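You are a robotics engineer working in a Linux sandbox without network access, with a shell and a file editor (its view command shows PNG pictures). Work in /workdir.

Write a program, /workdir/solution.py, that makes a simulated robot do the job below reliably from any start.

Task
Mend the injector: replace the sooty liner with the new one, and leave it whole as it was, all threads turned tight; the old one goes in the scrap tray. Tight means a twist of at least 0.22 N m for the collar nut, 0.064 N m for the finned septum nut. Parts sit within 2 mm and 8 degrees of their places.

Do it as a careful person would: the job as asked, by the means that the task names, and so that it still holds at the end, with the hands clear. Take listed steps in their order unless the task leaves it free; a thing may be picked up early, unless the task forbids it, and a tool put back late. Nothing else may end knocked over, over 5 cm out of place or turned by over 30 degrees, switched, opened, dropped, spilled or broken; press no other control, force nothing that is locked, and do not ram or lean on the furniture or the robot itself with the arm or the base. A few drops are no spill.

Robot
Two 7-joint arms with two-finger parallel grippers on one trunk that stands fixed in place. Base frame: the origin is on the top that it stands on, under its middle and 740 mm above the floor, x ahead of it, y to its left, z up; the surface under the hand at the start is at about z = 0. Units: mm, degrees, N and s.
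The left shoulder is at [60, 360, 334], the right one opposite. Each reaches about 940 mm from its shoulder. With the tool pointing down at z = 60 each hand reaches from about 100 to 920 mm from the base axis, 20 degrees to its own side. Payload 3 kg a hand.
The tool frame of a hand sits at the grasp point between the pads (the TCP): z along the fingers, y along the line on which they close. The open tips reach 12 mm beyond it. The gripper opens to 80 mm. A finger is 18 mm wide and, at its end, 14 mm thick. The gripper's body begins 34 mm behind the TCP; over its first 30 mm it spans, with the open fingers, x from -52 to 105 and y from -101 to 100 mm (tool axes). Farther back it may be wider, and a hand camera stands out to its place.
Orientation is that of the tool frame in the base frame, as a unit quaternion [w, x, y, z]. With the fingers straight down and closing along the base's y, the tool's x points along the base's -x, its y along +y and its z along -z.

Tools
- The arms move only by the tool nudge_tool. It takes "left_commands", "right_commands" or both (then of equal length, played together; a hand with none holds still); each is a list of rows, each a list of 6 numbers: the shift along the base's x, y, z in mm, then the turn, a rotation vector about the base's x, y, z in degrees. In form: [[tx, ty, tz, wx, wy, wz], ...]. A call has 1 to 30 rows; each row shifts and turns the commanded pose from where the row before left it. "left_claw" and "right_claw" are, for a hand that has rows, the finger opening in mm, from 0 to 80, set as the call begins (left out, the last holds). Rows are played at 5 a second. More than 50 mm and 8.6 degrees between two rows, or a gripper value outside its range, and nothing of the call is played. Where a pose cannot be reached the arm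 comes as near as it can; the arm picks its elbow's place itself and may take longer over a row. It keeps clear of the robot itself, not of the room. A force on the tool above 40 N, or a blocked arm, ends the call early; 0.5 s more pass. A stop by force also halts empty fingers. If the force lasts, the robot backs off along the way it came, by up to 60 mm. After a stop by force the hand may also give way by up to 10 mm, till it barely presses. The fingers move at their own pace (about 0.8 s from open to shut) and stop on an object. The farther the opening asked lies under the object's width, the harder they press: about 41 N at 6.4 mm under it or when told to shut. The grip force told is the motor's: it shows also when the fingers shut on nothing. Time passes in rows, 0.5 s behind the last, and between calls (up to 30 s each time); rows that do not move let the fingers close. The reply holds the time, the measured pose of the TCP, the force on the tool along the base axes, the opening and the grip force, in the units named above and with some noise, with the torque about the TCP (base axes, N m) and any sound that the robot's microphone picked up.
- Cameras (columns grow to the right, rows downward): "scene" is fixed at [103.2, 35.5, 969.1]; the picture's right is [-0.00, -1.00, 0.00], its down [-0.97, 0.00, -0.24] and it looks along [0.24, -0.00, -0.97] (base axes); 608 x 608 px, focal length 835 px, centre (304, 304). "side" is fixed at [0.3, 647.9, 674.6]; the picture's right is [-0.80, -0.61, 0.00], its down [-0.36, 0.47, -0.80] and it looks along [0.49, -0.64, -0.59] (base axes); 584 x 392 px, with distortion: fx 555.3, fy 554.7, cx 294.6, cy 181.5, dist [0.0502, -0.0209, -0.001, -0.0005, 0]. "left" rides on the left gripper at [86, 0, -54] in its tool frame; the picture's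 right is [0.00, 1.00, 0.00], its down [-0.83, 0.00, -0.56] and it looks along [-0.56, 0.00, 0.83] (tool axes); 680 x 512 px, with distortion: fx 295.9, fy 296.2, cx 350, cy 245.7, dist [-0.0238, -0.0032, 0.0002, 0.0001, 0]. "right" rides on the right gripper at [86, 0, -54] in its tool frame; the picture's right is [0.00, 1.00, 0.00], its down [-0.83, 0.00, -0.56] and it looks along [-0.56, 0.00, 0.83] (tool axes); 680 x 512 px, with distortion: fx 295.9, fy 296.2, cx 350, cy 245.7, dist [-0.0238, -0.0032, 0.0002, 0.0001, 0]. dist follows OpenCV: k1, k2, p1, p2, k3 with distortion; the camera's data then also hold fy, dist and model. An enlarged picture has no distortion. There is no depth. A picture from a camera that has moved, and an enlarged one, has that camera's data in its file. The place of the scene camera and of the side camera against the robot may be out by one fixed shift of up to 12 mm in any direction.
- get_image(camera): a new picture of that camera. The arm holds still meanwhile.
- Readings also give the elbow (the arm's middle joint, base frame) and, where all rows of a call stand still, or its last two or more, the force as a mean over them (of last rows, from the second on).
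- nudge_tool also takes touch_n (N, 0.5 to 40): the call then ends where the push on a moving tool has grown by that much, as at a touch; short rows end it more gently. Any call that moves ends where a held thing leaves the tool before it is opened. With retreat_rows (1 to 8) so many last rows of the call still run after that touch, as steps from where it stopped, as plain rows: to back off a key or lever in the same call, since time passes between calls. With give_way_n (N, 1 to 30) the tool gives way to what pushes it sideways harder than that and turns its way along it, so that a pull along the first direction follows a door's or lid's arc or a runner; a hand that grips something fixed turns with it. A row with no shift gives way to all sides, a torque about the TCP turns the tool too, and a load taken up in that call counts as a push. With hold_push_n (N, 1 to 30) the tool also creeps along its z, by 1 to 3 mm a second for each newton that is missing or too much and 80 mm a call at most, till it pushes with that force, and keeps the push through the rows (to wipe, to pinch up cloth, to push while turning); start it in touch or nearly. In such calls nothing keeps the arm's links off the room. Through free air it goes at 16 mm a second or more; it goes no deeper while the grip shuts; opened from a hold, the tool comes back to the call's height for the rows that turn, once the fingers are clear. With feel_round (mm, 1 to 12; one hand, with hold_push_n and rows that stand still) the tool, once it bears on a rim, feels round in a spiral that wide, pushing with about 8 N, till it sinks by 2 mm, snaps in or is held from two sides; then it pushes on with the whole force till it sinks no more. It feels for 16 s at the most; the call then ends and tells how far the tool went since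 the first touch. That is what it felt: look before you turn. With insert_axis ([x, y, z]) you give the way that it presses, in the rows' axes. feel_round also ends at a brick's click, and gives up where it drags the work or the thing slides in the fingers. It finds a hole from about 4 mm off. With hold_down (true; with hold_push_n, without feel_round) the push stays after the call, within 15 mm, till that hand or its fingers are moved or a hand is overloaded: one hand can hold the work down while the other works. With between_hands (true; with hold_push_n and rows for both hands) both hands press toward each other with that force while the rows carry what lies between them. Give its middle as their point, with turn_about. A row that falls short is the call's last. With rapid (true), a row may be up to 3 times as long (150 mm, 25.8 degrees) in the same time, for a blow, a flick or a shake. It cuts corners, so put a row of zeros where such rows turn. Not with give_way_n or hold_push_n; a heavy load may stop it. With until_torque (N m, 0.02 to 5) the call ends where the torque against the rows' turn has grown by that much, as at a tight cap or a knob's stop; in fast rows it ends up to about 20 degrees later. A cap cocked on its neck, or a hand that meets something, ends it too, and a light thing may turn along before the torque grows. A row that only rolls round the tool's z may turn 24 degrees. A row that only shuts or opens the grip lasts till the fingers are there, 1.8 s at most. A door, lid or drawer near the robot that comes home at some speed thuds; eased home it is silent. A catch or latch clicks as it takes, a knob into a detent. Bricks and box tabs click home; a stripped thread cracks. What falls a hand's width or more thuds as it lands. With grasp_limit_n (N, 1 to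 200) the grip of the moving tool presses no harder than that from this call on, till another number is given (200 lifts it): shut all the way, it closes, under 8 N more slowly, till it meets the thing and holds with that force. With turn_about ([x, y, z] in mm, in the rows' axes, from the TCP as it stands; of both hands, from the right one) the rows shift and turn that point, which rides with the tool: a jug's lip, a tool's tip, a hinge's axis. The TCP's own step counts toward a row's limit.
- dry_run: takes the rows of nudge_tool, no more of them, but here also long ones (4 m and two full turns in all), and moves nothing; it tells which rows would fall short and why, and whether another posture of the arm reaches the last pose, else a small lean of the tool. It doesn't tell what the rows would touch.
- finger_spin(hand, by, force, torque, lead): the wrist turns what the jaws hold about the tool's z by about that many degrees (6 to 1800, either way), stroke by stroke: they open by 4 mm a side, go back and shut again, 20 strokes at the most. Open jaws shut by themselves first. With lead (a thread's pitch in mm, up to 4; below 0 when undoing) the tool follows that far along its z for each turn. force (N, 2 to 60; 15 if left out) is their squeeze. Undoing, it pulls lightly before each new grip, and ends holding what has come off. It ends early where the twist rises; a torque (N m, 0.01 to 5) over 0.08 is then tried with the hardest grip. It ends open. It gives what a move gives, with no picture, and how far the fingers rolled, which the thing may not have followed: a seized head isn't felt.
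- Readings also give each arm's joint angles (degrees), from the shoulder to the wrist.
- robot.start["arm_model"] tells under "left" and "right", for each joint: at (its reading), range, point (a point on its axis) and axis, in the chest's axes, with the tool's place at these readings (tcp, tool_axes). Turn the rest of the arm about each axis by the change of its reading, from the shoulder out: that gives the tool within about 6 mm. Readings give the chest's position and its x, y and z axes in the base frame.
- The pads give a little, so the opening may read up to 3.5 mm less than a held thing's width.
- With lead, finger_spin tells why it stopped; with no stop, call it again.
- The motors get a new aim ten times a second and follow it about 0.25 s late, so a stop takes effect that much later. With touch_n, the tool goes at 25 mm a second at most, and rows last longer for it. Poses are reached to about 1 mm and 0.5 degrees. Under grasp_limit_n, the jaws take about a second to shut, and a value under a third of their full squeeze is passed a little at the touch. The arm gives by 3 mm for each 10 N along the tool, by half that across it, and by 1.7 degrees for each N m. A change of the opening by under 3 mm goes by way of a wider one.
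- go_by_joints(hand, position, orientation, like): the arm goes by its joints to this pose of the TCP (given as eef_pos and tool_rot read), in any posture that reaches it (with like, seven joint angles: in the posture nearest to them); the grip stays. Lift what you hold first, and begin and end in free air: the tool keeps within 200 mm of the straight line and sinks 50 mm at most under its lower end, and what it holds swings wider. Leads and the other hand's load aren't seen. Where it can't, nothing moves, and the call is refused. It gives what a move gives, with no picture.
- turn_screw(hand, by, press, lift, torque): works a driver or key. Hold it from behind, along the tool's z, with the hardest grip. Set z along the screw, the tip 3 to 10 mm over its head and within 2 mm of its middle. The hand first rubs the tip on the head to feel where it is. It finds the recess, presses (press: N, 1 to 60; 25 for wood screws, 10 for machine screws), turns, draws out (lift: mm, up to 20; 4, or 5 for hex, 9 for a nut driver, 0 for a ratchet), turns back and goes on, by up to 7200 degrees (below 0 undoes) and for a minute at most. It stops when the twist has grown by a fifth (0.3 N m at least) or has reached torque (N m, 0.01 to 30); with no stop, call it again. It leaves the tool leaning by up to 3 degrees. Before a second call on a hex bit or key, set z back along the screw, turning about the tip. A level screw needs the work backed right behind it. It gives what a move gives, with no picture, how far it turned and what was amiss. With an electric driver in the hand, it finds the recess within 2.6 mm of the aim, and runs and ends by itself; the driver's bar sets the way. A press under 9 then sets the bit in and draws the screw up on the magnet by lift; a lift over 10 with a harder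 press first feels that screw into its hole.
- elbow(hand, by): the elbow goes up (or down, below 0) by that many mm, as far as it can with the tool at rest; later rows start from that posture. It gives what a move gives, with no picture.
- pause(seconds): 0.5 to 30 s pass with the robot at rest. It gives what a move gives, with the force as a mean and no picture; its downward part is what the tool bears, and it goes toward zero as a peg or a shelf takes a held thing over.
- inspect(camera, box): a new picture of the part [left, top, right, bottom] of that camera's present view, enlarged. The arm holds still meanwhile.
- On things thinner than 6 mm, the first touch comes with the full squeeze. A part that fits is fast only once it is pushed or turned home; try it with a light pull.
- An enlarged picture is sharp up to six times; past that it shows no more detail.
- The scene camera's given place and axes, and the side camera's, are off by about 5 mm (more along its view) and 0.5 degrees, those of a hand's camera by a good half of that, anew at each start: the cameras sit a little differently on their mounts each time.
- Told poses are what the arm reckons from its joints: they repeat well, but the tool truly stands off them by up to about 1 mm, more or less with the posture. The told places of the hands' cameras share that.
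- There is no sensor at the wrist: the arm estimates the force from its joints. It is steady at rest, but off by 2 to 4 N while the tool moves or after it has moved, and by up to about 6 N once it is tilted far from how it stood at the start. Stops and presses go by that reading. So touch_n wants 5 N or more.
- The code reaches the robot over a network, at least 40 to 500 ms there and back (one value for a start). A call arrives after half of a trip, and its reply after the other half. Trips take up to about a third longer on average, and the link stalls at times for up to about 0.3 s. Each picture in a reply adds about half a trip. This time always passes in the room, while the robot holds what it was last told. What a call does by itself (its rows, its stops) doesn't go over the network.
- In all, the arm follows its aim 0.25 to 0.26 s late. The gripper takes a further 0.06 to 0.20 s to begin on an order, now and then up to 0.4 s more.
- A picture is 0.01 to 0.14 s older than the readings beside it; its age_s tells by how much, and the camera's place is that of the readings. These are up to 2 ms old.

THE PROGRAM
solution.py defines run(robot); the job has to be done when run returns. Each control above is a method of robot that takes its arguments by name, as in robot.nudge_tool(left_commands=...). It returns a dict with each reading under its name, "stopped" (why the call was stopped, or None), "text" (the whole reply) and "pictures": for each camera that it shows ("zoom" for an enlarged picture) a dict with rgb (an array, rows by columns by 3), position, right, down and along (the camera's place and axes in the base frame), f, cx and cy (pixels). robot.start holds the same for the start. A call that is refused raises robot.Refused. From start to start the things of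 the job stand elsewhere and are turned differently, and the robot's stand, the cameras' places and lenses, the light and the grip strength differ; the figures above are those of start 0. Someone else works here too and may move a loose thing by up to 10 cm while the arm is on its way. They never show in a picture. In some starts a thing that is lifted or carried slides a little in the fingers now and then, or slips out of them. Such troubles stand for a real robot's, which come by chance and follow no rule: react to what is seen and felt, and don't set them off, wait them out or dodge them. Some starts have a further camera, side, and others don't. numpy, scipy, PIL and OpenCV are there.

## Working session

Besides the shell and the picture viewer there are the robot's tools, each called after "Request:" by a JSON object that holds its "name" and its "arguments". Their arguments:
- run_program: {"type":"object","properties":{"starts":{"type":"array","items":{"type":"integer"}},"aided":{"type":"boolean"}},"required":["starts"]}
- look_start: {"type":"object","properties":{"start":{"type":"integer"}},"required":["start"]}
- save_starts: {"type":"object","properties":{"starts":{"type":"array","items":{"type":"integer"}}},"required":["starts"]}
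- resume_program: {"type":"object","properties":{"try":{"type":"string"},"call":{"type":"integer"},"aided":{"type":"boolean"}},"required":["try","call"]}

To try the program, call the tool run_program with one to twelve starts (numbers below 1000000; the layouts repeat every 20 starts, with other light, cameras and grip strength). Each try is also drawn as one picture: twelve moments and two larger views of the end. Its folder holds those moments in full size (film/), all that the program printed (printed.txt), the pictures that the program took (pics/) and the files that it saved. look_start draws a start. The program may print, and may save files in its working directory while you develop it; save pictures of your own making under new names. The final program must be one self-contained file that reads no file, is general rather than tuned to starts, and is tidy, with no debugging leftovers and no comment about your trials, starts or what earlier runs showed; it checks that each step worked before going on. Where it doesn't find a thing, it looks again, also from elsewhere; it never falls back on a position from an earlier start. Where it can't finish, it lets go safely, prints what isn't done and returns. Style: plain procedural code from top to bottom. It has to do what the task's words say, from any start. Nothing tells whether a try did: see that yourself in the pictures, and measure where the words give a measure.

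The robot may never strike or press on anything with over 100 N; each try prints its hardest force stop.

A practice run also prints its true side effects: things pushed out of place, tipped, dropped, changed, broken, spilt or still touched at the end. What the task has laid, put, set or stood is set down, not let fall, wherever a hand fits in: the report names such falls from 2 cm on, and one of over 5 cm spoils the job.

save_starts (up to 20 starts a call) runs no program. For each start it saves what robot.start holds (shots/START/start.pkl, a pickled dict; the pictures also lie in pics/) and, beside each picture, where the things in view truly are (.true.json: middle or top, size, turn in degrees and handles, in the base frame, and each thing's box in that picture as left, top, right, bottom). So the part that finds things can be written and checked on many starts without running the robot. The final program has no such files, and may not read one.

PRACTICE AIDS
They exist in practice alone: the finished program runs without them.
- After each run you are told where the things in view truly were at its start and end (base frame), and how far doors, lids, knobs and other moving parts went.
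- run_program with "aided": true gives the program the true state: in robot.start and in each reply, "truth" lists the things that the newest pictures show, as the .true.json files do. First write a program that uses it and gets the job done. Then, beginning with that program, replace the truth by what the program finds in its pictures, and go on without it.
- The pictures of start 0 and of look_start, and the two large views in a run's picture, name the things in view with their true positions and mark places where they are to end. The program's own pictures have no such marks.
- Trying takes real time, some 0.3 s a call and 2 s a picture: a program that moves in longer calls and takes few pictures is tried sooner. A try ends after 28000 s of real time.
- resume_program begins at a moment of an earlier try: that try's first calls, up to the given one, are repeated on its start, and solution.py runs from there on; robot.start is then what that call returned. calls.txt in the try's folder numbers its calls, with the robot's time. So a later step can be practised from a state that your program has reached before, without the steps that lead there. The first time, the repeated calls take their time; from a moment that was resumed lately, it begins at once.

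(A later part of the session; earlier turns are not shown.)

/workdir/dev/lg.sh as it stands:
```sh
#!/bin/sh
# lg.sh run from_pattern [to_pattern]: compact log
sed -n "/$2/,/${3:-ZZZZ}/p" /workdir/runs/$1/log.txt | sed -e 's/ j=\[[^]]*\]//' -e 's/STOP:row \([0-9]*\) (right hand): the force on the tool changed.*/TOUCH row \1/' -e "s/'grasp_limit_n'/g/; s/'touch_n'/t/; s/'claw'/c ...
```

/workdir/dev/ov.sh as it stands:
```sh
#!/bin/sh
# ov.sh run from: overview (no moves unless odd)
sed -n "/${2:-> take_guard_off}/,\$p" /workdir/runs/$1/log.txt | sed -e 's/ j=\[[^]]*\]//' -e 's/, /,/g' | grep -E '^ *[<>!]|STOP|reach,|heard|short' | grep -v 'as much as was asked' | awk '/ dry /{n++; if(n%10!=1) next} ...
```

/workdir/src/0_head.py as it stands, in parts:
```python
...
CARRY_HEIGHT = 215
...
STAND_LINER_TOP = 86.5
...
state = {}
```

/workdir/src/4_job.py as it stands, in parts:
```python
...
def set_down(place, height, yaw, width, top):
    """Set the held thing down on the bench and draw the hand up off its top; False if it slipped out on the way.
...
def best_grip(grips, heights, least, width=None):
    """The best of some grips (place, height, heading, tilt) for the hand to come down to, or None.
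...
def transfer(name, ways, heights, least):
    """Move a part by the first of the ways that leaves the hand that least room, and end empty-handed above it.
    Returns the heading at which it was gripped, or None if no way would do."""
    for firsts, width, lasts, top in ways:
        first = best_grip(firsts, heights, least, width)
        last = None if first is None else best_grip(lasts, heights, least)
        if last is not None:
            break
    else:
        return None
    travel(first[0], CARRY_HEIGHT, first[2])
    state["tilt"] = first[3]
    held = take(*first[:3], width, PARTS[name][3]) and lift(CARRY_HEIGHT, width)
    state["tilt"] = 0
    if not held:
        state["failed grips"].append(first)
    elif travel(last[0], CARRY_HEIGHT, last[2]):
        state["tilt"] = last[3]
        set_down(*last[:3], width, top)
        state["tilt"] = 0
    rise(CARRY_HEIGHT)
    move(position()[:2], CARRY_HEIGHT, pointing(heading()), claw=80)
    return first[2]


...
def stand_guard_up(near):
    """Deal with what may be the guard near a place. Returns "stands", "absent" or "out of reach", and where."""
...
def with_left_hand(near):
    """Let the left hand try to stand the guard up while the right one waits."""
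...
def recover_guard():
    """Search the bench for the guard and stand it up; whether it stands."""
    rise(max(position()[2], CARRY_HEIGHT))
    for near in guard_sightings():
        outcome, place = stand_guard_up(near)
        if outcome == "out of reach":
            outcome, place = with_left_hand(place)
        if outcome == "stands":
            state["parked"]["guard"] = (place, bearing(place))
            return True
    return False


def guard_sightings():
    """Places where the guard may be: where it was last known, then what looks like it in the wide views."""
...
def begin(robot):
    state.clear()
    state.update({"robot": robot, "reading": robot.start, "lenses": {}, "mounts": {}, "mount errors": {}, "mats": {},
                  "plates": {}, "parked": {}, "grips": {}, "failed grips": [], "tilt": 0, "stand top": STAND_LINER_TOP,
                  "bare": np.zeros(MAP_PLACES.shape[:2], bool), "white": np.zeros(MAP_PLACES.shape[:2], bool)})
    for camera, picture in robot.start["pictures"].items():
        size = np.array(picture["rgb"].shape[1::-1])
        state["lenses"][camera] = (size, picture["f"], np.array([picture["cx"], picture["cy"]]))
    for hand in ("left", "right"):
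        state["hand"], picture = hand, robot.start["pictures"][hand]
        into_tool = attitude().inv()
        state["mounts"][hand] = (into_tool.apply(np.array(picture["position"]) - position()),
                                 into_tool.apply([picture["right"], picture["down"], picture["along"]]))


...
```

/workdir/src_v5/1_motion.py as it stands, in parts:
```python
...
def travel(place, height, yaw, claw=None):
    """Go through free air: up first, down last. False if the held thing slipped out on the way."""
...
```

```bash
cd /workdir && W=260 dev/lg.sh 051_start583 68 82; cat dev/x10.py; cat dev/b.sh
```

```text
 #7 pic1 right [0,0,680,512]
 < find_plate view injector [333.0,60.0] 150 = ([333.0,61.0],86.00)
 #8 pic2 right [269,90,438,217]
 < find_opening view nut [333.0,61.0] 131 15 = [333.41,59.81]
 > calibrate [333.41,59.81] 131
  #9 t=11.8 [-10.6,-16.5,0.3,-0.2] -> p=[346.9,80.9,215.7] y=57.1 F=[-0.8,-0.5,0.3] Tz=0.0 o=80.0 g=0.0  
  #10 pic3 right [272,131,430,250]
  < find_opening view nut [333.41,59.81] 131 20 = [333.15,59.29]
  #11 t=13.6 [0.0,0.0,0.0,109.8] -> p=[347.4,80.7,216.3] y=167.1 F=[-1.3,-0.6,0.5] Tz=0.03 o=80.0 g=0.0  
  #12 pic4 right [322,193,461,298]
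  < find_opening view nut [333.41,59.81] 131 20 = [334.83,60.27]
  #13 t=16.1 [0.0,0.0,0.0,-180.2] -> p=[346.9,80.8,216.3] y=-13.7 F=[-0.1,-0.4,0.0] Tz=0.03 o=80.0 g=0.1  
  #14 pic5 right [233,163,381,274]
  < find_opening view nut [333.41,59.81] 131 20 = [332.29,60.53]
  #15 t=17.3 [-13.5,-21.0,-57.3,0.6] -> p=[333.2,59.6,158.4] y=-12.7 F=[-0.7,1.1,0.0] Tz=0.05 o=80.0 g=0.0  
  #16 pic6 right [252,234,454,386]
  < find_opening view nut [333.41,59.81] 131 20 = [330.18,60.16]
  #17 t=18.9 [0.0,0.0,0.0,89.7] -> p=[333.3,60.3,159.1] y=77.3 F=[-0.2,-0.6,-0.3] Tz=-0.02 o=80.0 g=0.0  
  #18 pic7 right [250,232,452,384]
  < find_opening view nut [333.41,59.81] 131 20 = [332.86,56.83]
  #19 t=20.5 [0.0,0.0,0.0,89.6] -> p=[333.0,59.8,159.2] y=167.0 F=[-1.1,0.6,0.6] Tz=0.04 o=80.0 g=0.1  
  #20 pic8 right [251,232,452,384]
  < find_opening view nut [333.41,59.81] 131 20 = [336.08,59.26]
  #21 t=22.4 [0.0,0.0,0.0,-110.1] -> p=[333.5,59.6,158.8] y=55.9 F=[-0.6,0.2,-0.7] Tz=0.07 o=80.0 g=0.0  
 CAL ([1.44,0.3,-4.18],[0.07,-0.02,-0.04])
#22 t=23.2 [0.0,0.0,32.2,0.0] -> p=[333.7,59.6,191.3] y=56.5 F=[-0.7,-0.4,0.4] Tz=-0.03 o=80.0 g=0.0  
#23 t=24.0 [15.6,26.6,-0.3,0.6] -> p=[349.5,86.4,191.2] y=56.9 F=[-0.8,-1.3,-0.5] Tz=-0.14 o=80.0 g=0.0  
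#24 pic9 right [0,0,680,512]
< find_plate view injector [333.0,61.0] 150 = ([332.0,59.0],87.00)
#25 pic10 right [257,128,445,269]
< find_opening view nut [332.0,59.0] 131 15 = [333.13,59.81]
> choose_spot guard
 #26 dry every row is in reach
< choose_spot = ([210.0,60.0],45.35)
> take [333.13,59.81] 104 56.95 50 25
 #27 t=26.1 [-16.4,-26.6,0.0,0.1]{c: 70} -> p=[332.8,59.7,190.5] y=56.8 F=[0.1,1.0,-0.2] Tz=-0.04 o=69.8 g=0.0  
 #28 t=30.0 [0.3,0.1,-80.5,0.1]{t: 6} -> p=[332.7,60.0,111.2] y=57.2 F=[-1.9,-0.1,0.1] Tz=0.01 o=69.8 g=0.1  
 #29 t=31.1 [0.4,-0.2,-5.2,-0.3]{t: 6} -> p=[332.8,59.7,105.0] y=56.8 F=[-1.5,0.2,0.6] Tz=0.05 o=69.8 g=0.1  
 #30 t=31.8 [0.3,0.1,-1.0,0.1]{t: 6} -> p=[333.5,59.8,105.0] y=56.9 F=[-1.6,-0.7,0.8] Tz=0.01 o=69.8 g=0.1  
 #31 t=33.4 [0.0,0.0,0.0,0.0]{g: 25,c: 0} -> p=[333.3,60.0,105.2] y=56.9 F=[-2.4,-0.9,0.2] Tz=-0.08 o=49.9 g=25.6  
< take = True
#32 t=35.4 [0.0,0.0,101.8,0.0] -> p=[333.3,59.6,206.8] y=56.9 F=[-0.2,-1.0,-1.5] Tz=-0.13 o=49.9 g=26.2  ['heard: pop']
#33 t=36.2 [11.4,18.0,0.0,0.0] -> p=[345.0,77.5,206.4] y=56.9 F=[-1.4,-0.8,-0.3] Tz=0.02 o=49.9 g=25.0  
#34 t=37.7 [0.0,0.0,0.0,0.0]{c: 57.9} -> p=[344.9,77.3,206.3] y=56.9 F=[-1.6,-0.3,-0.1] Tz=0.03 o=58.1 g=0.0  
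#35 t=40.3 [0,0,0,0]{'seconds': 2} -> p=[344.9,77.3,206.3] y=56.9 F=[-1.3,-0.3,0.1] Tz=-0.05 o=58.1 g=0.1  
#36 t=41.4 [0.0,0.0,0.0,0.0]{c: 80} -> p=[344.9,77.3,206.3] y=56.9 F=[-1.2,-0.3,0.2] Tz=-0.08 o=80.0 g=0.1  
> take_guard_off
 #37 t=42.3 [3.4,6.9,-15.3,0.1] -> p=[348.1,84.6,190.3] y=57.2 F=[-0.5,-0.4,0.3] Tz=0.08 o=80.0 g=0.0  
 #38 pic11 right [0,0,680,512]
 < find_plate view injector [332.0,59.0] 150 = ([333.0,59.0],86.00)
 #39 pic12 right [256,135,443,276]
 < find_opening view nut [333.0,59.0] 131 15 = [333.28,59.82]
 #41 pic13 right [0,0,680,512]
 < guard_shows view [333.28,59.82] = False
    #46 pic15 right [0,0,680,512]
    < find_opening view upturned guard [364.0,244.0] 74 90 = None
    < find_opening view upturned guard [364.0,244.0] 88 90 = None
    < find_opening view guard [364.0,244.0] 74 90 = None
    < find_opening view guard [364.0,244.0] 88 90 = None
    < find_plate view guard [364.0,244.0] 100 = ([364.0,242.0],71.00)
    > examine_guard [364.0,242.0]
     #47 t=48.2 [0.0,0.0,0.0,110.1] -> p=[364.0,244.0,214.6] y=174.0 F=[-0.7,0.1,-0.4] Tz=-0.05 o=80.0 g=0.0  
     #48 pic16 right [235,78,471,256]
     #49 t=50.6 [0.0,0.0,0.0,-180.8] -> p=[363.3,243.8,214.2] y=-7.8 F=[-1.2,-0.4,-0.6] Tz=-0.04 o=80.0 g=0.0  
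     #50 pic17 right [231,80,466,257]
     #51 t=52.2 [0.0,0.0,0.0,91.0] -> p=[363.6,243.9,214.2] y=83.8 F=[-1.7,0.2,0.1] Tz=0.04 o=80.0 g=0.0  
     #52 pic18 right [232,76,468,254]
     < find_plate view guard [364.0,242.0] 35 = ([360.0,238.0],72.00)
     < find_plate view guard [364.0,242.0] 35 = ([364.0,238.0],71.00)
     < find_plate view guard [364.0,242.0] 35 = ([364.0,243.0],71.00)
    < examine_guard = [362.46,238.98,24.66,251.93,0.26]
    > right_guard [362.46,238.98,24.66,251.93,0.26] False
     > transfer guard (((([355.33,217.12],28.77,251.93,39.74)),50,(([222.0,60.0],65,0,-35),([220.39,66.0],65,30,-35),([216.0,70.39],65,60,-35),([210.0,72.0],65,90,-35)),74),((([355.33,217.12],28.77,431.93,-9.74)),50,(([222.0,60.0],65,180,65),([220.39,66.0],65,
      < best_grip (([355.33,217.12],28.77,251.93,39.74)) arr 3 50 = None
      < best_grip (([355.33,217.12],28.77,431.93,-9.74)) arr 3 50 = None
      < best_grip (([355.33,217.12],28.77,431.93,-19.74)) arr 3 50 = None
      < best_grip (([355.33,217.12],28.77,251.93,29.74)) arr 3 50 = None
     > transfer guard (((([355.33,217.12],28.77,251.93,39.74)),50,(([222.0,60.0],65,0,-35),([220.39,66.0],65,30,-35),([216.0,70.39],65,60,-35),([210.0,72.0],65,90,-35)),74),((([355.33,217.12],28.77,431.93,-9.74)),50,(([222.0,60.0],65,180,65),([220.39,66.0],65,
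      < best_grip (([355.33,217.12],28.77,251.93,39.74)) arr 0 50 = None
      < best_grip (([355.33,217.12],28.77,431.93,-9.74)) arr 0 50 = None
      < best_grip (([355.33,217.12],28.77,431.93,-19.74)) arr 0 50 = None
      < best_grip (([355.33,217.12],28.77,251.93,29.74)) arr 0 50 = None
     #53 dry every row is in reach
     < best_grip (([222.0,60.0],65,0,-35),([220.39,66.0],65,30,-35),([216.0,70.39],65,60,-35),([210.0,72.0],65,90,-35)) arr 0 = ([220.39,66.0],65,30,-35)
     #54 dry every row is in reach
     < best_grip (([233.0,60.0],29.00,0.00,40.00),([229.92,71.5],29.00,30.00,40.00),([221.5,79.92],29.00,60.00,40.00),([210.0,83.0],29.00,90.00,40.00)) arr 2 50 = ([190.08,48.5],29.00,210.00,40.00)
     < best_grip (([233.0,60.0],29.00,0.00,40.00),([229.92,71.5],29.00,30.00,40.00),([221.5,79.92],29.00,60.00,40.00),([210.0,83.0],29.00,90.00,40.00)) arr 2 50 = None
     < best_grip (([233.0,60.0],29.00,0.00,40.00),([229.92,71.5],29.00,30.00,40.00),([221.5,79.92],29.00,60.00,40.00),([210.0,83.0],29.00,90.00,40.00)) arr 2 50 = None
     #55 dry every row is in reach
     < best_grip (([222.0,60.0],65,180,65),([220.39,66.0],65,210,65),([216.0,70.39],65,240,65),([210.0,72.0],65,270,65)) arr 0 = ([220.39,66.0],65,210,65)
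     #56 dry every row is in reach
     < best_grip (([233.0,60.0],29.00,180.00,-10.00),([229.92,71.5],29.00,210.00,-10.00),([221.5,79.92],29.00,240.00,-10.00),([210.0,83.0],29.00,270.00,-10.00)) arr 2 50 = ([229.92,71.5],29.00,210.00,-10.00)
     #57 dry every row is in reach
     < best_grip (([210.0,83.0],29.00,270.00,-10.00),([198.5,79.92],29.00,300.00,-10.00),([190.08,71.5],29.00,330.00,-10.00),([187.0,60.0],29.00,360.00,-10.00)) arr 2 50 = ([187.0,60.0],29.00,360.00,-10.00)
     #58 dry every row is in reach
     < best_grip (([210.0,83.0],29.00,270.00,-10.00),([198.5,79.92],29.00,300.00,-10.00),([198.5,40.08],29.00,420.00,-10.00),([210.0,37.0],29.00,450.00,-10.00)) arr 2 50 = ([198.5,40.08],29.00,420.00,-10.00)
     #59 dry every row is in reach
     < best_grip (([222.0,60.0],65,180,55),([220.39,66.0],65,210,55),([216.0,70.39],65,240,55),([210.0,72.0],65,270,55)) arr 0 = ([220.39,66.0],65,210,55)
     #60 dry every row is in reach
     < best_grip (([233.0,60.0],29.00,180.00,-20.00),([229.92,71.5],29.00,210.00,-20.00),([221.5,79.92],29.00,240.00,-20.00),([210.0,83.0],29.00,270.00,-20.00)) arr 2 50 = ([190.08,48.5],29.00,390.00,-20.00)
     #61 dry every row is in reach
     < best_grip (([233.0,60.0],29.00,180.00,-20.00),([229.92,71.5],29.00,210.00,-20.00),([221.5,79.92],29.00,240.00,-20.00),([210.0,83.0],29.00,270.00,-20.00)) arr 2 50 = ([339.92,231.5],29.00,210.00,-20.00)
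     #62 dry every row is in reach
     < best_grip (([210.0,83.0],29.00,270.00,-20.00),([198.5,79.92],29.00,300.00,-20.00),([190.08,71.5],29.00,330.00,-20.00),([210.0,37.0],29.00,450.00,-20.00)) arr 2 50 = ([199.92,18.5],29.00,510.00,-20.00)
     #63 dry every row is in reach
     < best_grip (([222.0,60.0],65,0,-45),([220.39,66.0],65,30,-45),([216.0,70.39],65,60,-45),([210.0,72.0],65,90,-45)) arr 0 = ([220.39,66.0],65,30,-45)
     #64 dry every row is in reach
     < best_grip (([233.0,60.0],29.00,0.00,30.00),([229.92,71.5],29.00,30.00,30.00),([221.5,79.92],29.00,60.00,30.00),([210.0,83.0],29.00,90.00,30.00)) arr 2 50 = ([190.08,48.5],29.00,210.00,30.00)
     #65 dry every row is in reach
     < best_grip (([233.0,60.0],29.00,0.00,30.00),([229.92,71.5],29.00,30.00,30.00),([221.5,79.92],29.00,60.00,30.00),([210.0,83.0],29.00,90.00,30.00)) arr 2 50 = ([189.92,81.5],29.00,30.00,30.00)
     #66 dry every row is in reach
     < best_grip (([210.0,83.0],29.00,90.00,30.00),([198.5,79.92],29.00,120.00,30.00),([190.08,71.5],29.00,150.00,30.00),([210.0,37.0],29.00,270.00,30.00)) arr 2 50 = ([170.0,47.0],29.00,270.00,30.00)
     > transfer guard (((([362.46,238.98],28.66,251.93,-0.26)),50,(([210.0,60.0],29.00,210.00,0.00),([210.0,60.0],29.00,30.00,0.00),([210.0,60.0],29.00,180.00,0.00),([210.0,60.0],29.00,240.00,0.00)),50),((([362.46,238.98],28.66,431.93,0.26)),50,(([210.0,60.0],
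      < best_grip (([362.46,238.98],28.66,251.93,-0.26)) arr 0 50 = None
      < best_grip (([362.46,238.98],28.66,431.93,0.26)) arr 0 50 = None
      < best_grip (([355.33,217.12],28.77,251.93,-0.26)) arr 0 50 = None
      < best_grip (([355.33,217.12],28.77,431.93,0.26)) arr 0 50 = None
      < best_grip (([369.6,260.85],28.56,251.93,-0.26)) arr 0 50 = None
      < best_grip (([369.6,260.85],28.56,431.93,0.26)) arr 0 50 = None
      #67 dry every row is in reach
      < best_grip (([362.46,238.98],46.66,341.93,0)) arr 0 74 = ([362.46,238.98],46.66,341.93,0)
      #68 dry every row is in reach
      < best_grip (([210.0,60.0],47.00,300.00,0),([210.0,60.0],47.00,120.00,0),([210.0,60.0],47.00,270.00,0),([210.0,60.0],47.00,330.00,0)) arr 0 = ([210.0,60.0],47.00,300.00,0)
      #69 t=61.4 [-1.1,-4.9,0.8,-101.9] -> p=[362.2,238.3,215.8] y=-18.5 F=[-0.2,-0.2,0.4] Tz=-0.02 o=80.0 g=0.0  
      > take [362.46,238.98] 46.66 341.93 74 25
       #70 t=62.1 [0.3,0.7,0.0,0.5]{c: 80} -> p=[362.1,239.6,214.9] y=-17.7 F=[-1.3,0.4,-0.2] Tz=-0.02 o=80.0 g=0.1  
       #71 t=68.7 [0.3,-0.6,-147.5,-0.3]{t: 6} -> p=[363.0,239.1,68.5] y=-18.3 F=[-1.5,-0.4,1.1] Tz=0.1 o=80.0 g=0.0  
       #72 t=70.0 [0.0,-0.1,-14.7,-0.0]{t: 6} -> p=[362.7,239.4,53.6] y=-18.3 F=[-1.4,0.2,1.6] Tz=0.07 o=80.0 g=0.1  
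       #73 t=70.7 [-0.2,-0.4,-4.9,0.2]{t: 6} -> p=[362.6,238.8,49.3] y=-18.3 F=[-1.1,-0.1,1.5] Tz=-0.02 o=80.0 g=0.0  
       #74 t=71.5 [-0.1,0.2,-2.6,0.2]{t: 6} -> p=[362.8,238.6,46.2] y=-17.8 F=[-0.5,-0.6,1.3] Tz=0.07 o=80.0 g=0.0  
       #75 t=72.7 [0.0,0.0,0.0,0.0]{g: 25,c: 0} -> p=[362.6,238.7,46.2] y=-17.8 F=[-0.5,-0.7,1.5] Tz=0.03 o=73.7 g=25.9  
      < take = True
      #76 t=75.7 [0.0,0.0,168.8,0.0] -> p=[362.4,238.9,215.2] y=-17.8 F=[-2.2,0.1,-2.2] Tz=-0.04 o=73.7 g=26.0  
      #77 t=79.8 [-152.4,-178.9,-0.2,-42.2] -> p=[219.1,71.1,216.7] y=-57.4 F=[-0.7,0.1,0.5] Tz=-0.01 o=73.7 g=26.0  ["right hand out of reach,approached as far as the arm can: row 7 (row 7: the arm would meet the robot's body; short by 14.0 mm and 3.0 degrees
      #78 t=80.7 [0,0,0,0]{'hand': 'right','by': 200} -> p=[218.9,70.0,215.3] y=-57.4 F=[-0.8,-0.5,0.5] Tz=-0.05 o=73.7 g=25.8  ['right hand out of reach,approached as far as the arm can: row 1']
      #79 t=81.5 [-8.9,-10.0,-0.3,-2.6] -> p=[219.0,70.0,215.4] y=-57.4 F=[-0.4,-0.3,0.7] Tz=-0.13 o=73.7 g=25.3  ["right hand out of reach,approached as far as the arm can: row 1 (row 1: the arm would meet the robot's body; short by 13.0 mm and 2.0 degrees)"]
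      #80 t=82.4 [0,0,0,0]{'hand': 'right','by': -120} -> p=[218.9,69.9,215.3] y=-57.4 F=[-0.7,-0.2,0.7] Tz=-0.07 o=73.7 g=25.4  ['right hand out of reach,approached as far as the arm can: row 1']

import random
def x10():
    random.seed(int(state['reading']['left_eef_pos'][0]*100+position()[1]*10)+_SEED)
    axis=find_nut(); spot=choose_spot('guard'); state['grips']['guard']=(bearing(axis),state['plates']['injector'][1])
    take(axis,104,bearing(axis),50,25); lift(random.choice([207,216]),50)
    d=random.uniform(4,42); way=angle_of(spot[0]-axis) if random.random()<0.6 else bearing(axis)
    move(axis+d*direction(way),position()[2]); release(reading('opening')+8)
    call('pause',seconds=2); print('d=%.0f way %.0f'%(d,way))
    if np.linalg.norm(position()[:2]-axis)>30: state['parked']['guard']=(position()[:2],heading())
    release(80)
_SEED=0
def job(): return [('ready',get_ready),('x',x10),('off',take_guard_off),('on',fit_guard)]
#!/bin/sh
# b.sh [extra files]: traced build;  b.sh final: the plain program
cd /workdir
if [ "$1" = final ]; then cat src/*.py > solution.py; else cat src/*.py "$@" dev/trace.py > solution.py; fi
python3 -m py_compile solution.py && python3 -m pyflakes solution.py 2>/dev/null | head
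```

```bash
cd /workdir && W=260 dev/lg.sh 051_start583 81 86 | grep '#' | tail -12; ls runs/051_start584 runs/051_start584/pics | head -70; N=170 dev/ov.sh 051_start584 | grep -v best_grip | cut -c1-170 | head -90
```

```text
      #67 dry every row is in reach
      #68 dry every row is in reach
      #69 t=61.4 [-1.1,-4.9,0.8,-101.9] -> p=[362.2,238.3,215.8] y=-18.5 F=[-0.2,-0.2,0.4] Tz=-0.02 o=80.0 g=0.0  
       #70 t=62.1 [0.3,0.7,0.0,0.5]{c: 80} -> p=[362.1,239.6,214.9] y=-17.7 F=[-1.3,0.4,-0.2] Tz=-0.02 o=80.0 g=0.1  
      #79 t=81.5 [-8.9,-10.0,-0.3,-2.6] -> p=[219.0,70.0,215.4] y=-57.4 F=[-0.4,-0.3,0.7] Tz=-0.13 o=73.7 g=25.3  ["right hand out of reach,approached as far as the arm can: row 1 (row 1: the arm would meet the robot's body; short by 13.0 mm and 2.0 degrees)"]
      #80 t=82.4 [0,0,0,0]{'hand': 'right','by': -120} -> p=[218.9,69.9,215.3] y=-57.4 F=[-0.7,-0.2,0.7] Tz=-0.07 o=73.7 g=25.4  ['right hand out of reach,approached as far as the arm can: row 1']
      #81 t=83.2 [-8.9,-9.9,-0.3,-2.6] -> p=[218.9,69.9,215.3] y=-57.4 F=[-0.8,-0.2,0.7] Tz=-0.07 o=73.7 g=25.7  ["right hand out of reach,approached as far as the arm can: row 1 (row 1: the arm would meet the robot's body; short by 13.0 mm and 3.0 degrees)"]
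 #82 t=89.8 [0.0,0.0,-119.0,0.0]{t: 6} -> p=[218.3,69.4,95.3] y=-57.4 F=[-1.1,0.7,-0.5] Tz=0.07 o=73.7 g=25.6  
 #83 t=93.2 [0.0,0.0,-79.3,0.0]{t: 6} -> p=[219.1,69.7,46.9] y=-57.4 F=[-0.9,-0.3,-0.1] Tz=0.11 o=73.7 g=26.2 TOUCH row 14
 #84 t=94.2 [0.0,0.0,0.0,0.0]{c: 80} -> p=[219.1,69.6,46.9] y=-57.4 F=[-1.1,-0.4,0.2] Tz=0.08 o=80.0 g=0.0  
 #85 t=97.4 [0.0,0.0,213.1,0.0] -> p=[218.4,70.0,217.4] y=-57.5 F=[-0.3,0.2,-0.1] Tz=-0.07 o=80.0 g=0.1  ["right hand out of reach,approached as far as the arm can: row 13 (row 13: the arm would meet the robot's body; short by 13.0 mm and 0.0 degrees)"]
 #86 t=98.3 [0,0,0,0]{'hand': 'right','by': 200} -> p=[218.4,70.0,217.5] y=-57.5 F=[-0.8,0.4,-0.1] Tz=-0.02 o=80.0 g=0.0  ['right hand out of reach,approached as far as the arm can: row 1']
runs/051_start584:
calls.txt
film
film.png
log.pkl
log.txt
pics
printed.txt
solution.py
states.pkl

runs/051_start584/pics:
000_left.json
000_left.png
000_right.json
000_right.png
000_scene.json
000_scene.png
000_side.json
000_side.png
001_zoom.json
001_zoom.png
008_zoom.json
008_zoom.png
009_zoom.json
009_zoom.png
012_zoom.json
012_zoom.png
014_zoom.json
014_zoom.png
016_zoom.json
016_zoom.png
019_zoom.json
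019_zoom.png
021_zoom.json
021_zoom.png
023_zoom.json
023_zoom.png
028_zoom.json
028_zoom.png
029_zoom.json
029_zoom.png
045_zoom.json
045_zoom.png
046_zoom.json
046_zoom.png
048_zoom.json
048_zoom.png
050_zoom.json
050_zoom.png
052_zoom.json
052_zoom.png
055_zoom.json
055_zoom.png
059_zoom.json
059_zoom.png
062_zoom.json
062_zoom.png
064_zoom.json
064_zoom.png
066_zoom.json
066_zoom.png
1001_zoom.json
1001_zoom.png
1004_zoom.json
1004_zoom.png
1006_zoom.json
1006_zoom.png
1008_zoom.json
1008_zoom.png
> take_guard_off
 < find_plate view injector [348.0,-11.0] 150 = ([349.0,-13.0],116.00)
 < find_opening view nut [349.0,-13.0] 131 15 = [349.03,-13.56]
 > choose_spot guard
 < choose_spot = ([220.0,-20.0],39.80)
 < guard_shows view [349.03,-13.56] = False
 > fetch guard 207
  > find_parked guard
   < find_opening view guard [372.9,14.0] 74 130 = None
   < find_opening view guard [372.9,14.0] 88 130 = None
   < find_opening view guard [372.9,14.0] 74 130 = None
   < find_opening view guard [372.9,14.0] 88 130 = None
   < find_opening view guard [372.9,14.0] 74 130 = None
   < find_opening view guard [372.9,14.0] 88 130 = None
  > recover_guard
   > stand_guard_up [372.9,14.0]
    < find_opening view upturned guard [372.9,14.0] 74 90 = None
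    < find_opening view upturned guard [372.9,14.0] 88 90 = None
    < find_opening view guard [372.9,14.0] 74 90 = None
    < find_opening view guard [372.9,14.0] 88 90 = None
    < find_plate view guard [372.9,14.0] 100 = ([430.9,45.0],55.00)
    > examine_guard [430.9,45.0]
     < find_plate view guard [430.9,45.0] 35 = ([416.9,36.0],45.00)
     < find_plate view guard [430.9,45.0] 35 = ([421.9,30.0],55.00)
     < find_plate view guard [430.9,45.0] 35 = ([427.9,43.0],53.00)
    < examine_guard = [417.82,32.44,31.34,51.59,-16.31]
    > right_guard [417.82,32.44,31.34,51.59,-16.31] False
     > transfer guard (((([431.54,49.74],28.88,51.59,56.31)),50,(([232.0,-20.0],65,0,-35),([230.39,-14.0],65,30,-35),([226.0,-9.61],65,60,-35),([220.0,-8.0],65,90,-35)),7
     > transfer guard (((([431.54,49.74],28.88,51.59,56.31)),50,(([232.0,-20.0],65,0,-35),([230.39,-14.0],65,30,-35),([226.0,-9.61],65,60,-35),([220.0,-8.0],65,90,-35)),7
     #62 dry right hand would fall short: row 3 (row 3: the arm would meet the robot's body; short by 150.0 mm and 0.0 degrees; no clear posture reaches the last p
     > transfer guard (((([417.82,32.44],35.34,51.59,16.31)),50,(([220.0,-20.0],29.00,180.00,0.00),([190.0,60.0],29.00,300.00,0.00),([190.0,60.0],29.00,30.00,0.00),([220.
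     > transfer guard (((([431.54,49.74],28.88,51.59,56.31)),50,(([232.0,-20.0],65,0,-35),([230.39,-14.0],65,30,-35),([226.0,-9.61],65,60,-35),([220.0,-8.0],65,90,-35)),7
     > transfer guard (((([417.82,32.44],35.34,51.59,16.31)),50,(([220.0,-20.0],29.00,180.00,0.00),([410.0,140.0],29.00,240.00,0.00),([190.0,60.0],29.00,300.00,0.00),([22
    < right_guard = False
   < stand_guard_up = (out of reach,[417.82,32.44])
   < find_plate view injector [349.0,-13.0] 150 = ([350.0,-17.0],115.00)
   < find_opening view nut [350.0,-17.0] 131 15 = [349.25,-14.95]
   > calibrate [349.25,-14.95] 131
    < find_opening view nut [349.25,-14.95] 131 20 = [349.19,-15.05]
    < find_opening view nut [349.25,-14.95] 131 20 = [351.43,-11.73]
    < find_opening view nut [349.25,-14.95] 131 20 = [347.04,-13.44]
    < find_opening view nut [349.25,-14.95] 131 20 = [347.18,-13.38]
    < find_opening view nut [349.25,-14.95] 131 20 = [350.24,-14.66]
    < find_opening view nut [349.25,-14.95] 131 20 = [351.38,-11.51]
   > stand_guard_up [417.82,32.44]
    < find_opening view upturned guard [417.82,32.44] 74 90 = None
    < find_opening view upturned guard [417.82,32.44] 88 90 = None
    < find_opening view guard [417.82,32.44] 74 90 = None
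    < find_opening view guard [417.82,32.44] 88 90 = None
    < find_plate view guard [417.82,32.44] 100 = ([421.82,30.44],53.00)
    > examine_guard [421.82,30.44]
     < find_plate view guard [421.82,30.44] 35 = ([420.82,39.44],47.00)
     < find_plate view guard [421.82,30.44] 35 = ([417.82,29.44],54.00)
     < find_plate view guard [421.82,30.44] 35 = ([420.82,31.44],53.00)
    < examine_guard = [416.16,31.72,32.93,51.67,-13.44]
    > right_guard [416.16,31.72,32.93,51.67,-13.44] False
     > transfer guard (((([430.03,49.27],31.58,51.67,53.44)),50,(([232.0,-20.0],65,0,-35),([230.39,-14.0],65,30,-35),([226.0,-9.61],65,60,-35),([220.0,-8.0],65,90,-35)),7
     > transfer guard (((([430.03,49.27],31.58,51.67,53.44)),50,(([232.0,-20.0],65,0,-35),([230.39,-14.0],65,30,-35),([226.0,-9.61],65,60,-35),([220.0,-8.0],65,90,-35)),7
     > transfer guard (((([416.16,31.72],36.93,51.67,13.44)),50,(([220.0,-20.0],29.00,180.00,0.00),([190.0,60.0],29.00,300.00,0.00),([190.0,60.0],29.00,30.00,0.00),([220.
```

View /workdir/runs/051_start584/film.png

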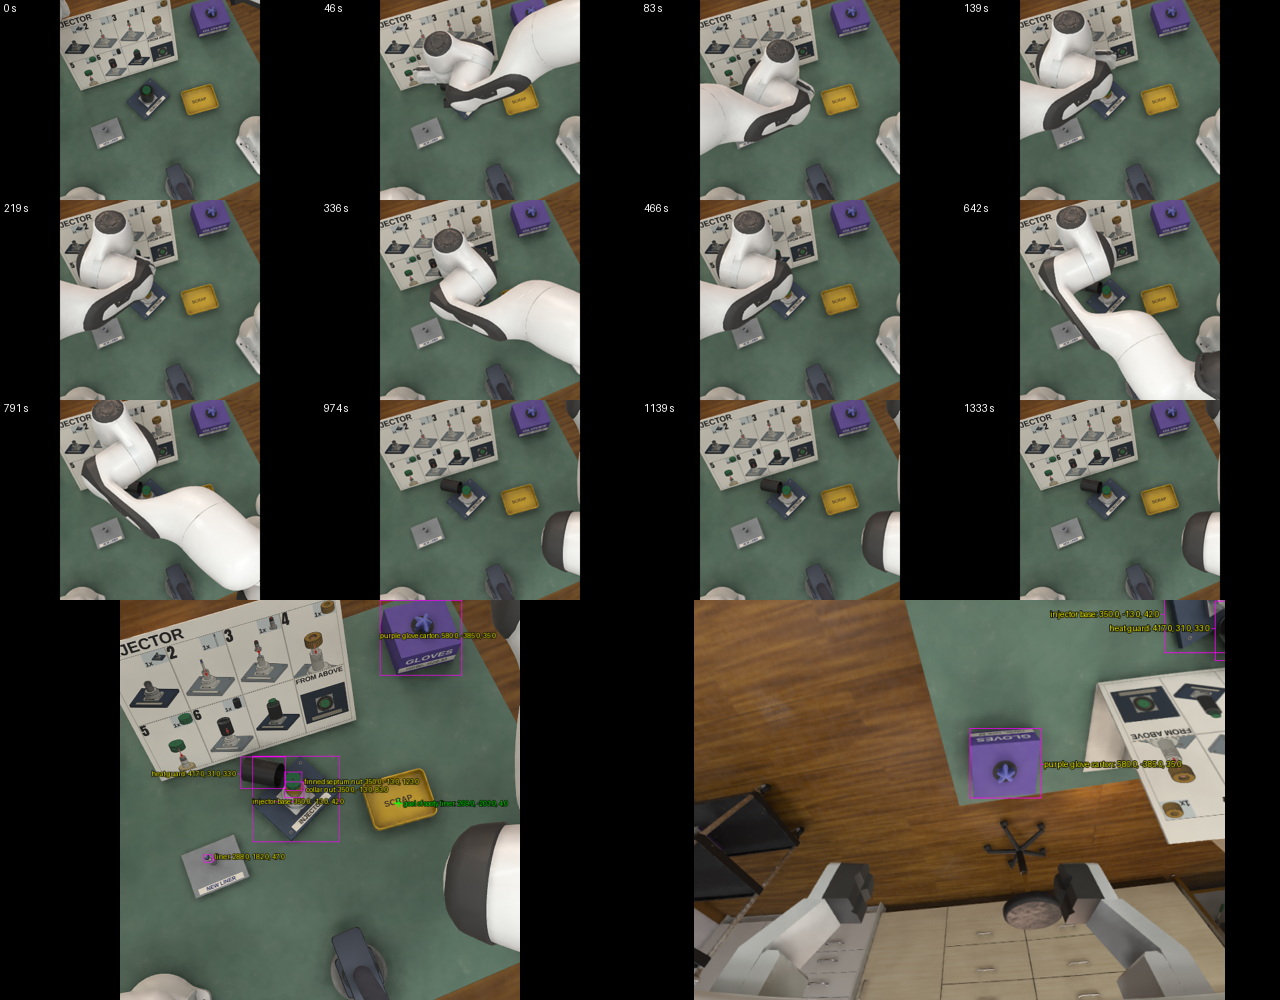

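View /workdir/runs/051_start584/pics/059_zoom.png

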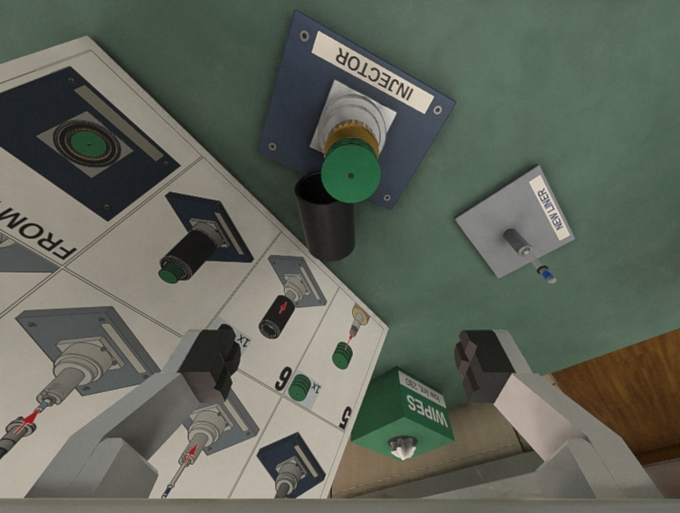

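```bash
cd /workdir && cp -r src src_v6 && python3 - <<'E'
p='src/4_job.py'; s=open(p).read()
old='''    state["tilt"] = 0
    if not held:
        state["failed grips"].append(first)
    elif travel(last[0], CARRY_HEIGHT, last[2]):
        state["tilt"] = last[3]
        set_down(*last[:3], width, top)
        state["tilt"] = 0
'''
new='''    state["tilt"] = 0
    if held:
        last = best_grip(lasts, heights, least) or last
    else:
        state["failed grips"].append(first)
    if held and travel(last[0], CARRY_HEIGHT, last[2]):
        state["tilt"] = last[3]
        set_down(*last[:3], width, top)
        state["tilt"] = 0
'''
assert old in s; s=s.replace(old,new)
old='''    for near in guard_sightings():
        outcome, place = stand_guard_up(near)
        if outcome == "out of reach":
            outcome, place = with_left_hand(place)
        if outcome == "stands":
'''
new='''    for near in guard_sightings():
        if sum(np.linalg.norm(near - place) < 30 for place in state["out of reach"]) > 1:
            continue
        outcome, place = stand_guard_up(near)
        if outcome == "out of reach":
            outcome, place = with_left_hand(place)
        if outcome == "out of reach":
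            state["out of reach"].append(near)
        if outcome == "stands":
'''
assert old in s; s=s.replace(old,new)
old='''"plates": {}, "parked": {}, "grips": {}, "failed grips": [], "tilt": 0, "stand top": STAND_LINER_TOP,
                  "bare"'''
new='''"plates": {}, "parked": {}, "grips": {}, "failed grips": [], "out of reach": [],
                  "tilt": 0, "stand top": STAND_LINER_TOP,
                  "bare"'''
assert old in s; s=s.replace(old,new)
open(p,'w').write(s)
E
sed -i "s/('on',fit_guard)\]/('on',fit_guard),('clear',clear_hands)]/" dev/x10.py; tail -1 dev/x10.py; cat dev/rm.py; cat src/2_vision.py
```

```text
def job(): return [('ready',get_ready),('x',x10),('off',take_guard_off),('on',fit_guard),('clear',clear_hands)]
#!/usr/bin/env python3
# rm.py STEP RUN:CALL ... : one traced program that can resume any of several runs (state chosen by the hand's place)
import sys,pickle,base64,zlib,glob,re
step=sys.argv[1]; S={}
for a in sys.argv[2:]:
    if ':' not in a: continue
    run,n=a.split(':'); n=int(n)
    p=[m for m in re.finditer(r'#(\d+) t=\S+ r .*?-> p=(\[.*?\])',open(f'/workdir/runs/{run}/log.txt').read()) if int(m[1])<=n][-1][2]
    S[tuple(eval(p))]=(n,base64.b64encode(zlib.compress(pickle.load(open(f'/workdir/runs/{run}/states.pkl','rb'))[n])))
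src=''.join(open(f).read() for f in sorted(glob.glob('/workdir/src/*.py')))+''.join('\n'+open(f).read() for f in sys.argv[2:] if ':' not in f)
src+=f'''
import pickle,base64,zlib
_SS={S!r}
def begin(robot):
    r=robot.start if 'right_eef_pos' in robot.start else robot.pause(seconds=0.5)
    n,b=_SS[min(_SS,key=lambda p:np.linalg.norm(np.array(p)-r['right_eef_pos']))]; _N[0]=n
    state.clear(); state.update(pickle.loads(zlib.decompress(base64.b64decode(b))))
    for k in ('bare','white'): state[k]=np.unpackbits(state[k])[:181*181].reshape(181,181).astype(bool)
    state.update(robot=robot,reading=r); state.setdefault('failed grips',[])
_job=job
def job():
    step={step!r}
    if step.startswith('['): return [(str(i),f) for i,f in enumerate(eval(step))]
    J=_job(); return J[[f for _,f in J].index(globals()[step]):]
'''+open('/workdir/dev/trace.py').read()
open('/workdir/solution.py','w').write(src); compile(src,'s','exec'); print(list(S))


# ---------------------------------------------------------------- reading pictures

def make_view(picture):
    """A picture as tints (log red/green, log blue/green, log green) with its camera's geometry."""
    logs = np.log(cv2.GaussianBlur(picture["rgb"].astype(np.float32), (0, 0), 1.0) + 4)
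    return {"tint": np.dstack([logs[..., 0] - logs[..., 1], logs[..., 2] - logs[..., 1], logs[..., 1]]),
            "position": np.array(picture["position"], float),
            "axes": np.array([picture["right"], picture["down"], picture["along"]], float),
            "f": picture["f"],
            "centre": np.array([picture["cx"], picture["cy"]]) - 0.5}


def to_pixels(view, points):
    local = (points - view["position"]) @ view["axes"].T
    return view["centre"] + view["f"] * local[..., :2] / np.maximum(local[..., 2:], 1.0)


def to_plane(view, pixel, height):
    """The x, y where a pixel's ray meets a level plane."""
    ray = np.append((pixel - view["centre"]) / view["f"], 1.0) @ view["axes"]
    return (view["position"] + ray * (height - view["position"][2]) / min(ray[2], -1e-3))[:2]


def tints_at(view, points):
    """The tints seen at a two-dimensional array of points; NaN outside the picture."""
    pixels = to_pixels(view, points).astype(np.float32)
    return cv2.remap(view["tint"], pixels[..., 0], pixels[..., 1], cv2.INTER_LINEAR, borderValue=(np.nan,) * 3)


def square(half, step):
    """Offsets x, y of a square grid."""
    count = int(half / step)
    line = np.arange(-count, count + 1) * float(step)
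    return np.dstack(np.meshgrid(line, line))


def level(places, height):
    return np.concatenate([places, np.full(places.shape[:-1] + (1,), float(height))], axis=-1)


def mat_tint(view):
    """The tint of the bench mat, which is the greenest large surface in front of the robot."""
    tints = tints_at(view, level(MAP_PLACES, 0))
    in_front = np.all(abs(MAP_PLACES - [250, 0]) <= [150, 300], axis=-1)
    tints = tints[(in_front | state["bare"]) & np.isfinite(tints[..., 0])]
    low, high = np.percentile(tints[:, 0], [10, 45])
    return np.median(tints[(tints[:, 0] >= low) & (tints[:, 0] <= high)], axis=0)


def coloured(tints, colour):
    red, blue, tolerance, lightness = (COLOURS[colour] + (np.inf,))[:4]
    return (np.hypot(tints[..., 0] - red, tints[..., 1] - blue) < tolerance) & (tints[..., 2] < lightness)


def best_match(image, kernel, allowed):
    """The highest response of a kernel among the allowed cells, and that cell."""
    response = cv2.filter2D(image.astype(np.float32), -1, kernel.astype(np.float32), borderType=cv2.BORDER_CONSTANT)
    response[~allowed] = -np.inf
    cell = np.unravel_index(np.argmax(response), response.shape)
    return response[cell], cell


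def match_plate(view, name, near, reach, step, angles):
    height, colour = PLATES[name][2:4]
    places = square(reach + 110, step) + near
    tints = tints_at(view, level(places, height))
    grounds = ("mat", "navy", "yellow") if name == "guard" else ("mat",)
    image = coloured(tints, colour).astype(float) - np.any([coloured(tints, ground) for ground in grounds], axis=0)
    allowed = np.linalg.norm(places - near, axis=-1) <= reach
    for foot in FEET:
        allowed &= np.linalg.norm(places - foot, axis=-1) > 110
    offsets = square(110, step)
    best = (-np.inf, near, 0.0)
    for angle in angles:
        beyond = beyond_plate(offsets, name, angle)
        inside = np.clip(-beyond / step + 0.5, 0, 1) * (beyond > -30)
        around = np.clip(beyond / step + 0.5, 0, 1) * (beyond < 14)
        score, cell = best_match(image, (inside / inside.sum() - around / around.sum()) / 2, allowed)
        if score > best[0]:
            best = (score, places[cell], float(angle))
    return best


def find_plate(view, name, near, reach):
    """The middle and the heading of the long side of a rectangular plate on the mat, or None."""
    score, middle, angle = match_plate(view, name, near, reach, 4, range(0, 180, 6))
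    if score < PLATES[name][4]:
        return None
    return match_plate(view, name, middle, 8, 1, angle + np.arange(-6, 7))[1:]


def find_patch(view, mask, near, height, reach, areas):
    """The place of the patch in a mask that has a fitting area (mm2) and lies nearest, or None."""
    count, _, stats, middles = cv2.connectedComponentsWithStats(mask.astype(np.uint8))
    found = None
    for index in range(1, count):
        place = to_plane(view, middles[index], height)
        depth = (np.append(place, height) - view["position"]) @ view["axes"][2]
        area = stats[index, cv2.CC_STAT_AREA] * (depth / view["f"]) ** 2
        if areas[0] < area < areas[1] and np.linalg.norm(place - near) < reach:
            found, reach = place, np.linalg.norm(place - near)
    return found


def fit_dark_circle(view, middle, height, radius):
    """Fit the rim of a dark disc; returns its middle, or None if the rim isn't that circle."""
    spokes = np.array([direction(angle) for angle in range(0, 360, 6)])
    slack = min(0.5 * radius, 3.0)
    radii = np.linspace(radius - slack, radius + slack, 61)
    for _ in range(2):
        light = np.exp(tints_at(view, level(middle + spokes[:, None] * radii[:, None], height))[..., 2] / 2)
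        slope = np.nan_to_num(ndimage.gaussian_filter1d(light, 3, axis=1, order=1, mode="nearest"))
        rim = radii[np.argmax(slope, axis=1)]
        fit = least_squares(lambda p: spokes @ p[:2] + p[2] - rim, [0, 0, radius], loss="cauchy", f_scale=slack / 10)
        middle = middle + fit.x[:2]
    if np.mean(abs(fit.fun) < slack / 4) < 0.6 or abs(fit.x[2] - radius) > 0.7 * slack:
        return None
    return middle


def find_opening(view, name, near, height, reach):
    """The middle of a round dark opening, told from others by the rings that surround it, or None."""
    radius, rings, least = OPENINGS[name]
    step = max(radius / 6, reach / 150)
    places = square(reach + rings[-1][1], step) + near
    tints = tints_at(view, level(places, height))
    image = coloured(tints, "green") if name == "nut" else np.nan_to_num(np.clip(tints[..., 2], -2.2, 0.3))
    distance = np.linalg.norm(square(rings[-1][1], step), axis=-1)
    kernel = np.zeros(distance.shape)
    for inner, outer, weight in rings:
        ring = (distance >= inner) & (distance <= outer)
        kernel += weight * ring / ring.sum()
    score, cell = best_match(image, kernel, np.linalg.norm(places - near, axis=-1) <= reach)
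    return fit_dark_circle(view, places[cell], height, radius) if score > least else None


def find_band(view, near, top, reach):
    """The axis of an upright new liner, told by its blue band, whose near side is what shows."""
    red, blue = view["tint"][..., 0], view["tint"][..., 1]
    place = find_patch(view, (blue - red > 0.8) & (red < 0), near, top - BAND_DEPTH, reach, (6, 80))
    if place is None:
        return None
    return place + np.pi / 8 * LINER_WIDTH * direction(angle_of(place - view["position"][:2]))


def find_axis(view, name, near, top, reach):
    """The axis of the new liner, of the sooty liner or of an opening, with its top at that height; or None."""
    if name == "new liner":
        return find_band(view, near, top, reach)
    if name == "sooty liner":
        return find_patch(view, coloured(view["tint"], "orange"), near, top - 1, reach, (15, 90))
    return find_opening(view, name, near, top, reach)


def find_rod(view, near, reach, height):
    """The contrast, middle and heading of what looks most like a liner lying at that height."""
    places = square(reach + 50, 1) + near
    tints = np.nan_to_num(tints_at(view, level(places, height)))
    image = (tints @ [1, 0.5, -0.1]).astype(np.float32)
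    offsets, best = square(42, 1), (-np.inf, near, 0.0)
    for angle in range(0, 180, 3):
        along, across = abs(offsets @ direction(angle)), offsets @ direction(angle + 90)
        strips = [np.clip(2.5 - abs(across - shift), 0, 1) * (along < LINER_LENGTH / 2) for shift in (0, -7, 7)]
        rod, left, right = (cv2.filter2D(image, -1, (strip / strip.sum()).astype(np.float32)) for strip in strips)
        contrast = np.where(np.linalg.norm(places - near, axis=-1) <= reach, rod - np.maximum(left, right), -np.inf)
        cell = np.unravel_index(np.argmax(contrast), contrast.shape)
        if contrast[cell] > best[0]:
            best = (contrast[cell], places[cell], float(angle))
    return best


def guard_shows(view, axis):
    """Whether the guard's black rim stands round the injector's axis."""
    towards = angle_of(view["position"][:2] - axis)
    rim = np.array([[axis + 22 * direction(towards + angle) for angle in range(-60, 61, 5)]])
    return np.mean(coloured(tints_at(view, level(rim, GUARD_TOP)), "black")) > 0.7


def outline_contrast(view, pose, gap):
    """How much lighter it is a gap outside than a gap inside the outline of a lying guard.
    Its pose is x, y, z of its middle, and the heading and the rise of the way to its top."""
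    points = pose[:3] + Rotation.from_euler("ZY", [pose[3], -pose[4]], degrees=True).apply(GUARD_RINGS)
    corners = cv2.convexHull(to_pixels(view, points).astype(np.float32))[:, 0]
    corners = np.vstack([corners, corners[0]])
    ways = np.append(0, np.cumsum(np.linalg.norm(np.diff(corners, axis=0), axis=1)))
    edge = np.array([np.interp(np.arange(300) / 300 * ways[-1], ways, corners[:, axis]) for axis in (1, 0)])
    outward = (np.roll(edge, 1, axis=1) - np.roll(edge, -1, axis=1))[::-1] * [[1], [-1]]
    outward *= gap * view["f"] / np.linalg.norm(pose[:3] - view["position"]) / np.linalg.norm(outward, axis=0)
    outside, inside = (ndimage.map_coordinates(view["tint"][..., 2], edge + side * outward, order=1, mode="nearest")
                       for side in (1, -1))
    return np.mean(np.tanh((outside - inside) / 0.3))


def fit_lying_guard(views, guesses, gaps):
    """Bring a lying guard's outline onto the pictures, ever more finely; the best fit's contrast and pose."""
    fits = []
    for pose in guesses:
        for gap in gaps:
            simplex = pose + gap * np.eye(6, 5, -1) * [1, 1, 1, 2, 2]
            fit = minimize(lambda guess: -np.mean([outline_contrast(view, guess, gap) for view in views]), pose,
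                           method="Nelder-Mead", options={"initial_simplex": simplex, "xatol": 0.05, "fatol": 1e-4})
            pose = fit.x
        fits.append(fit)
    best = min(fits, key=lambda fit: fit.fun)
    return -best.fun, best.x


def lying_guard(views, near):
    """The pose of the guard where it lies flat or leans on something near a place, or None."""
    sightings = [found for found in (find_plate(view, "guard", near, 35) for view in views) if found is not None]
    if not sightings:
        return None
    middle = np.mean([place for place, _ in sightings], axis=0)
    guesses = [np.r_[middle, 25 + abs(slope) / 2, angle, slope] for _, angle in sightings for slope in (0, 25, -25)]
    _, pose = fit_lying_guard(views, guesses, (5, 2))
    contrast, pose = fit_lying_guard(views, [pose, pose * [1, 1, 1, 1, -1] + [0, 0, 0, 180, 0]], (1, 0.4))
    return pose if contrast > 0.35 and 20 < pose[2] < 60 else None


def hanging_tip(view):
    """How far to the left of and below the hand the held glass liner's end shows; None unless mat lies behind it."""
    step = 0.15
    y, z = np.meshgrid(np.arange(-14, 14, step), np.arange(45, 112, step))
    upright = pointing(heading(), 0)
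    tints = tints_at(view, position() + np.dstack([0 * y, y, z]) @ upright.as_matrix().T)
    eye = upright.inv().apply(view["position"] - position())
    stretch = (LINER_LENGTH - eye[2]) / eye[0]
    across, along = np.moveaxis(square(12, step), -1, 0)
    beyond = np.hypot(across, np.maximum(along, 0) / stretch) - LINER_WIDTH / 2
    inside, around = (beyond < 0) & (beyond > -1.5), (beyond > 0) & (beyond < 1.5)
    weight = np.where(along > 0, 2.5, 1.0)
    kernel = inside * weight / (inside * weight).sum() - around * weight / (around * weight).sum()
    image = np.nan_to_num(tints[..., 2] + 1.5 * tints[..., 0])
    score, cell = best_match(image, kernel, (abs(y) < 6) & (abs(z - LINER_LENGTH) < 20))
    gap = np.hypot(y - y[cell], np.maximum(z - z[cell], 0) / stretch)
    behind = (gap > 4.2) & (gap < 6.5) & (z > z[cell] - 12)
    if score < 0.08 or np.mean(coloured(tints, "mat")[behind]) < 0.9:
        return None
    return y[cell], z[cell]
```

```bash
cd /workdir && sed -i "s/state.setdefault('failed grips',\[\])/state.setdefault('failed grips',[]); state.setdefault('out of reach',[])/" dev/rm.py && dev/b.sh dev/x10.py && echo ok
```

```text
ok
```

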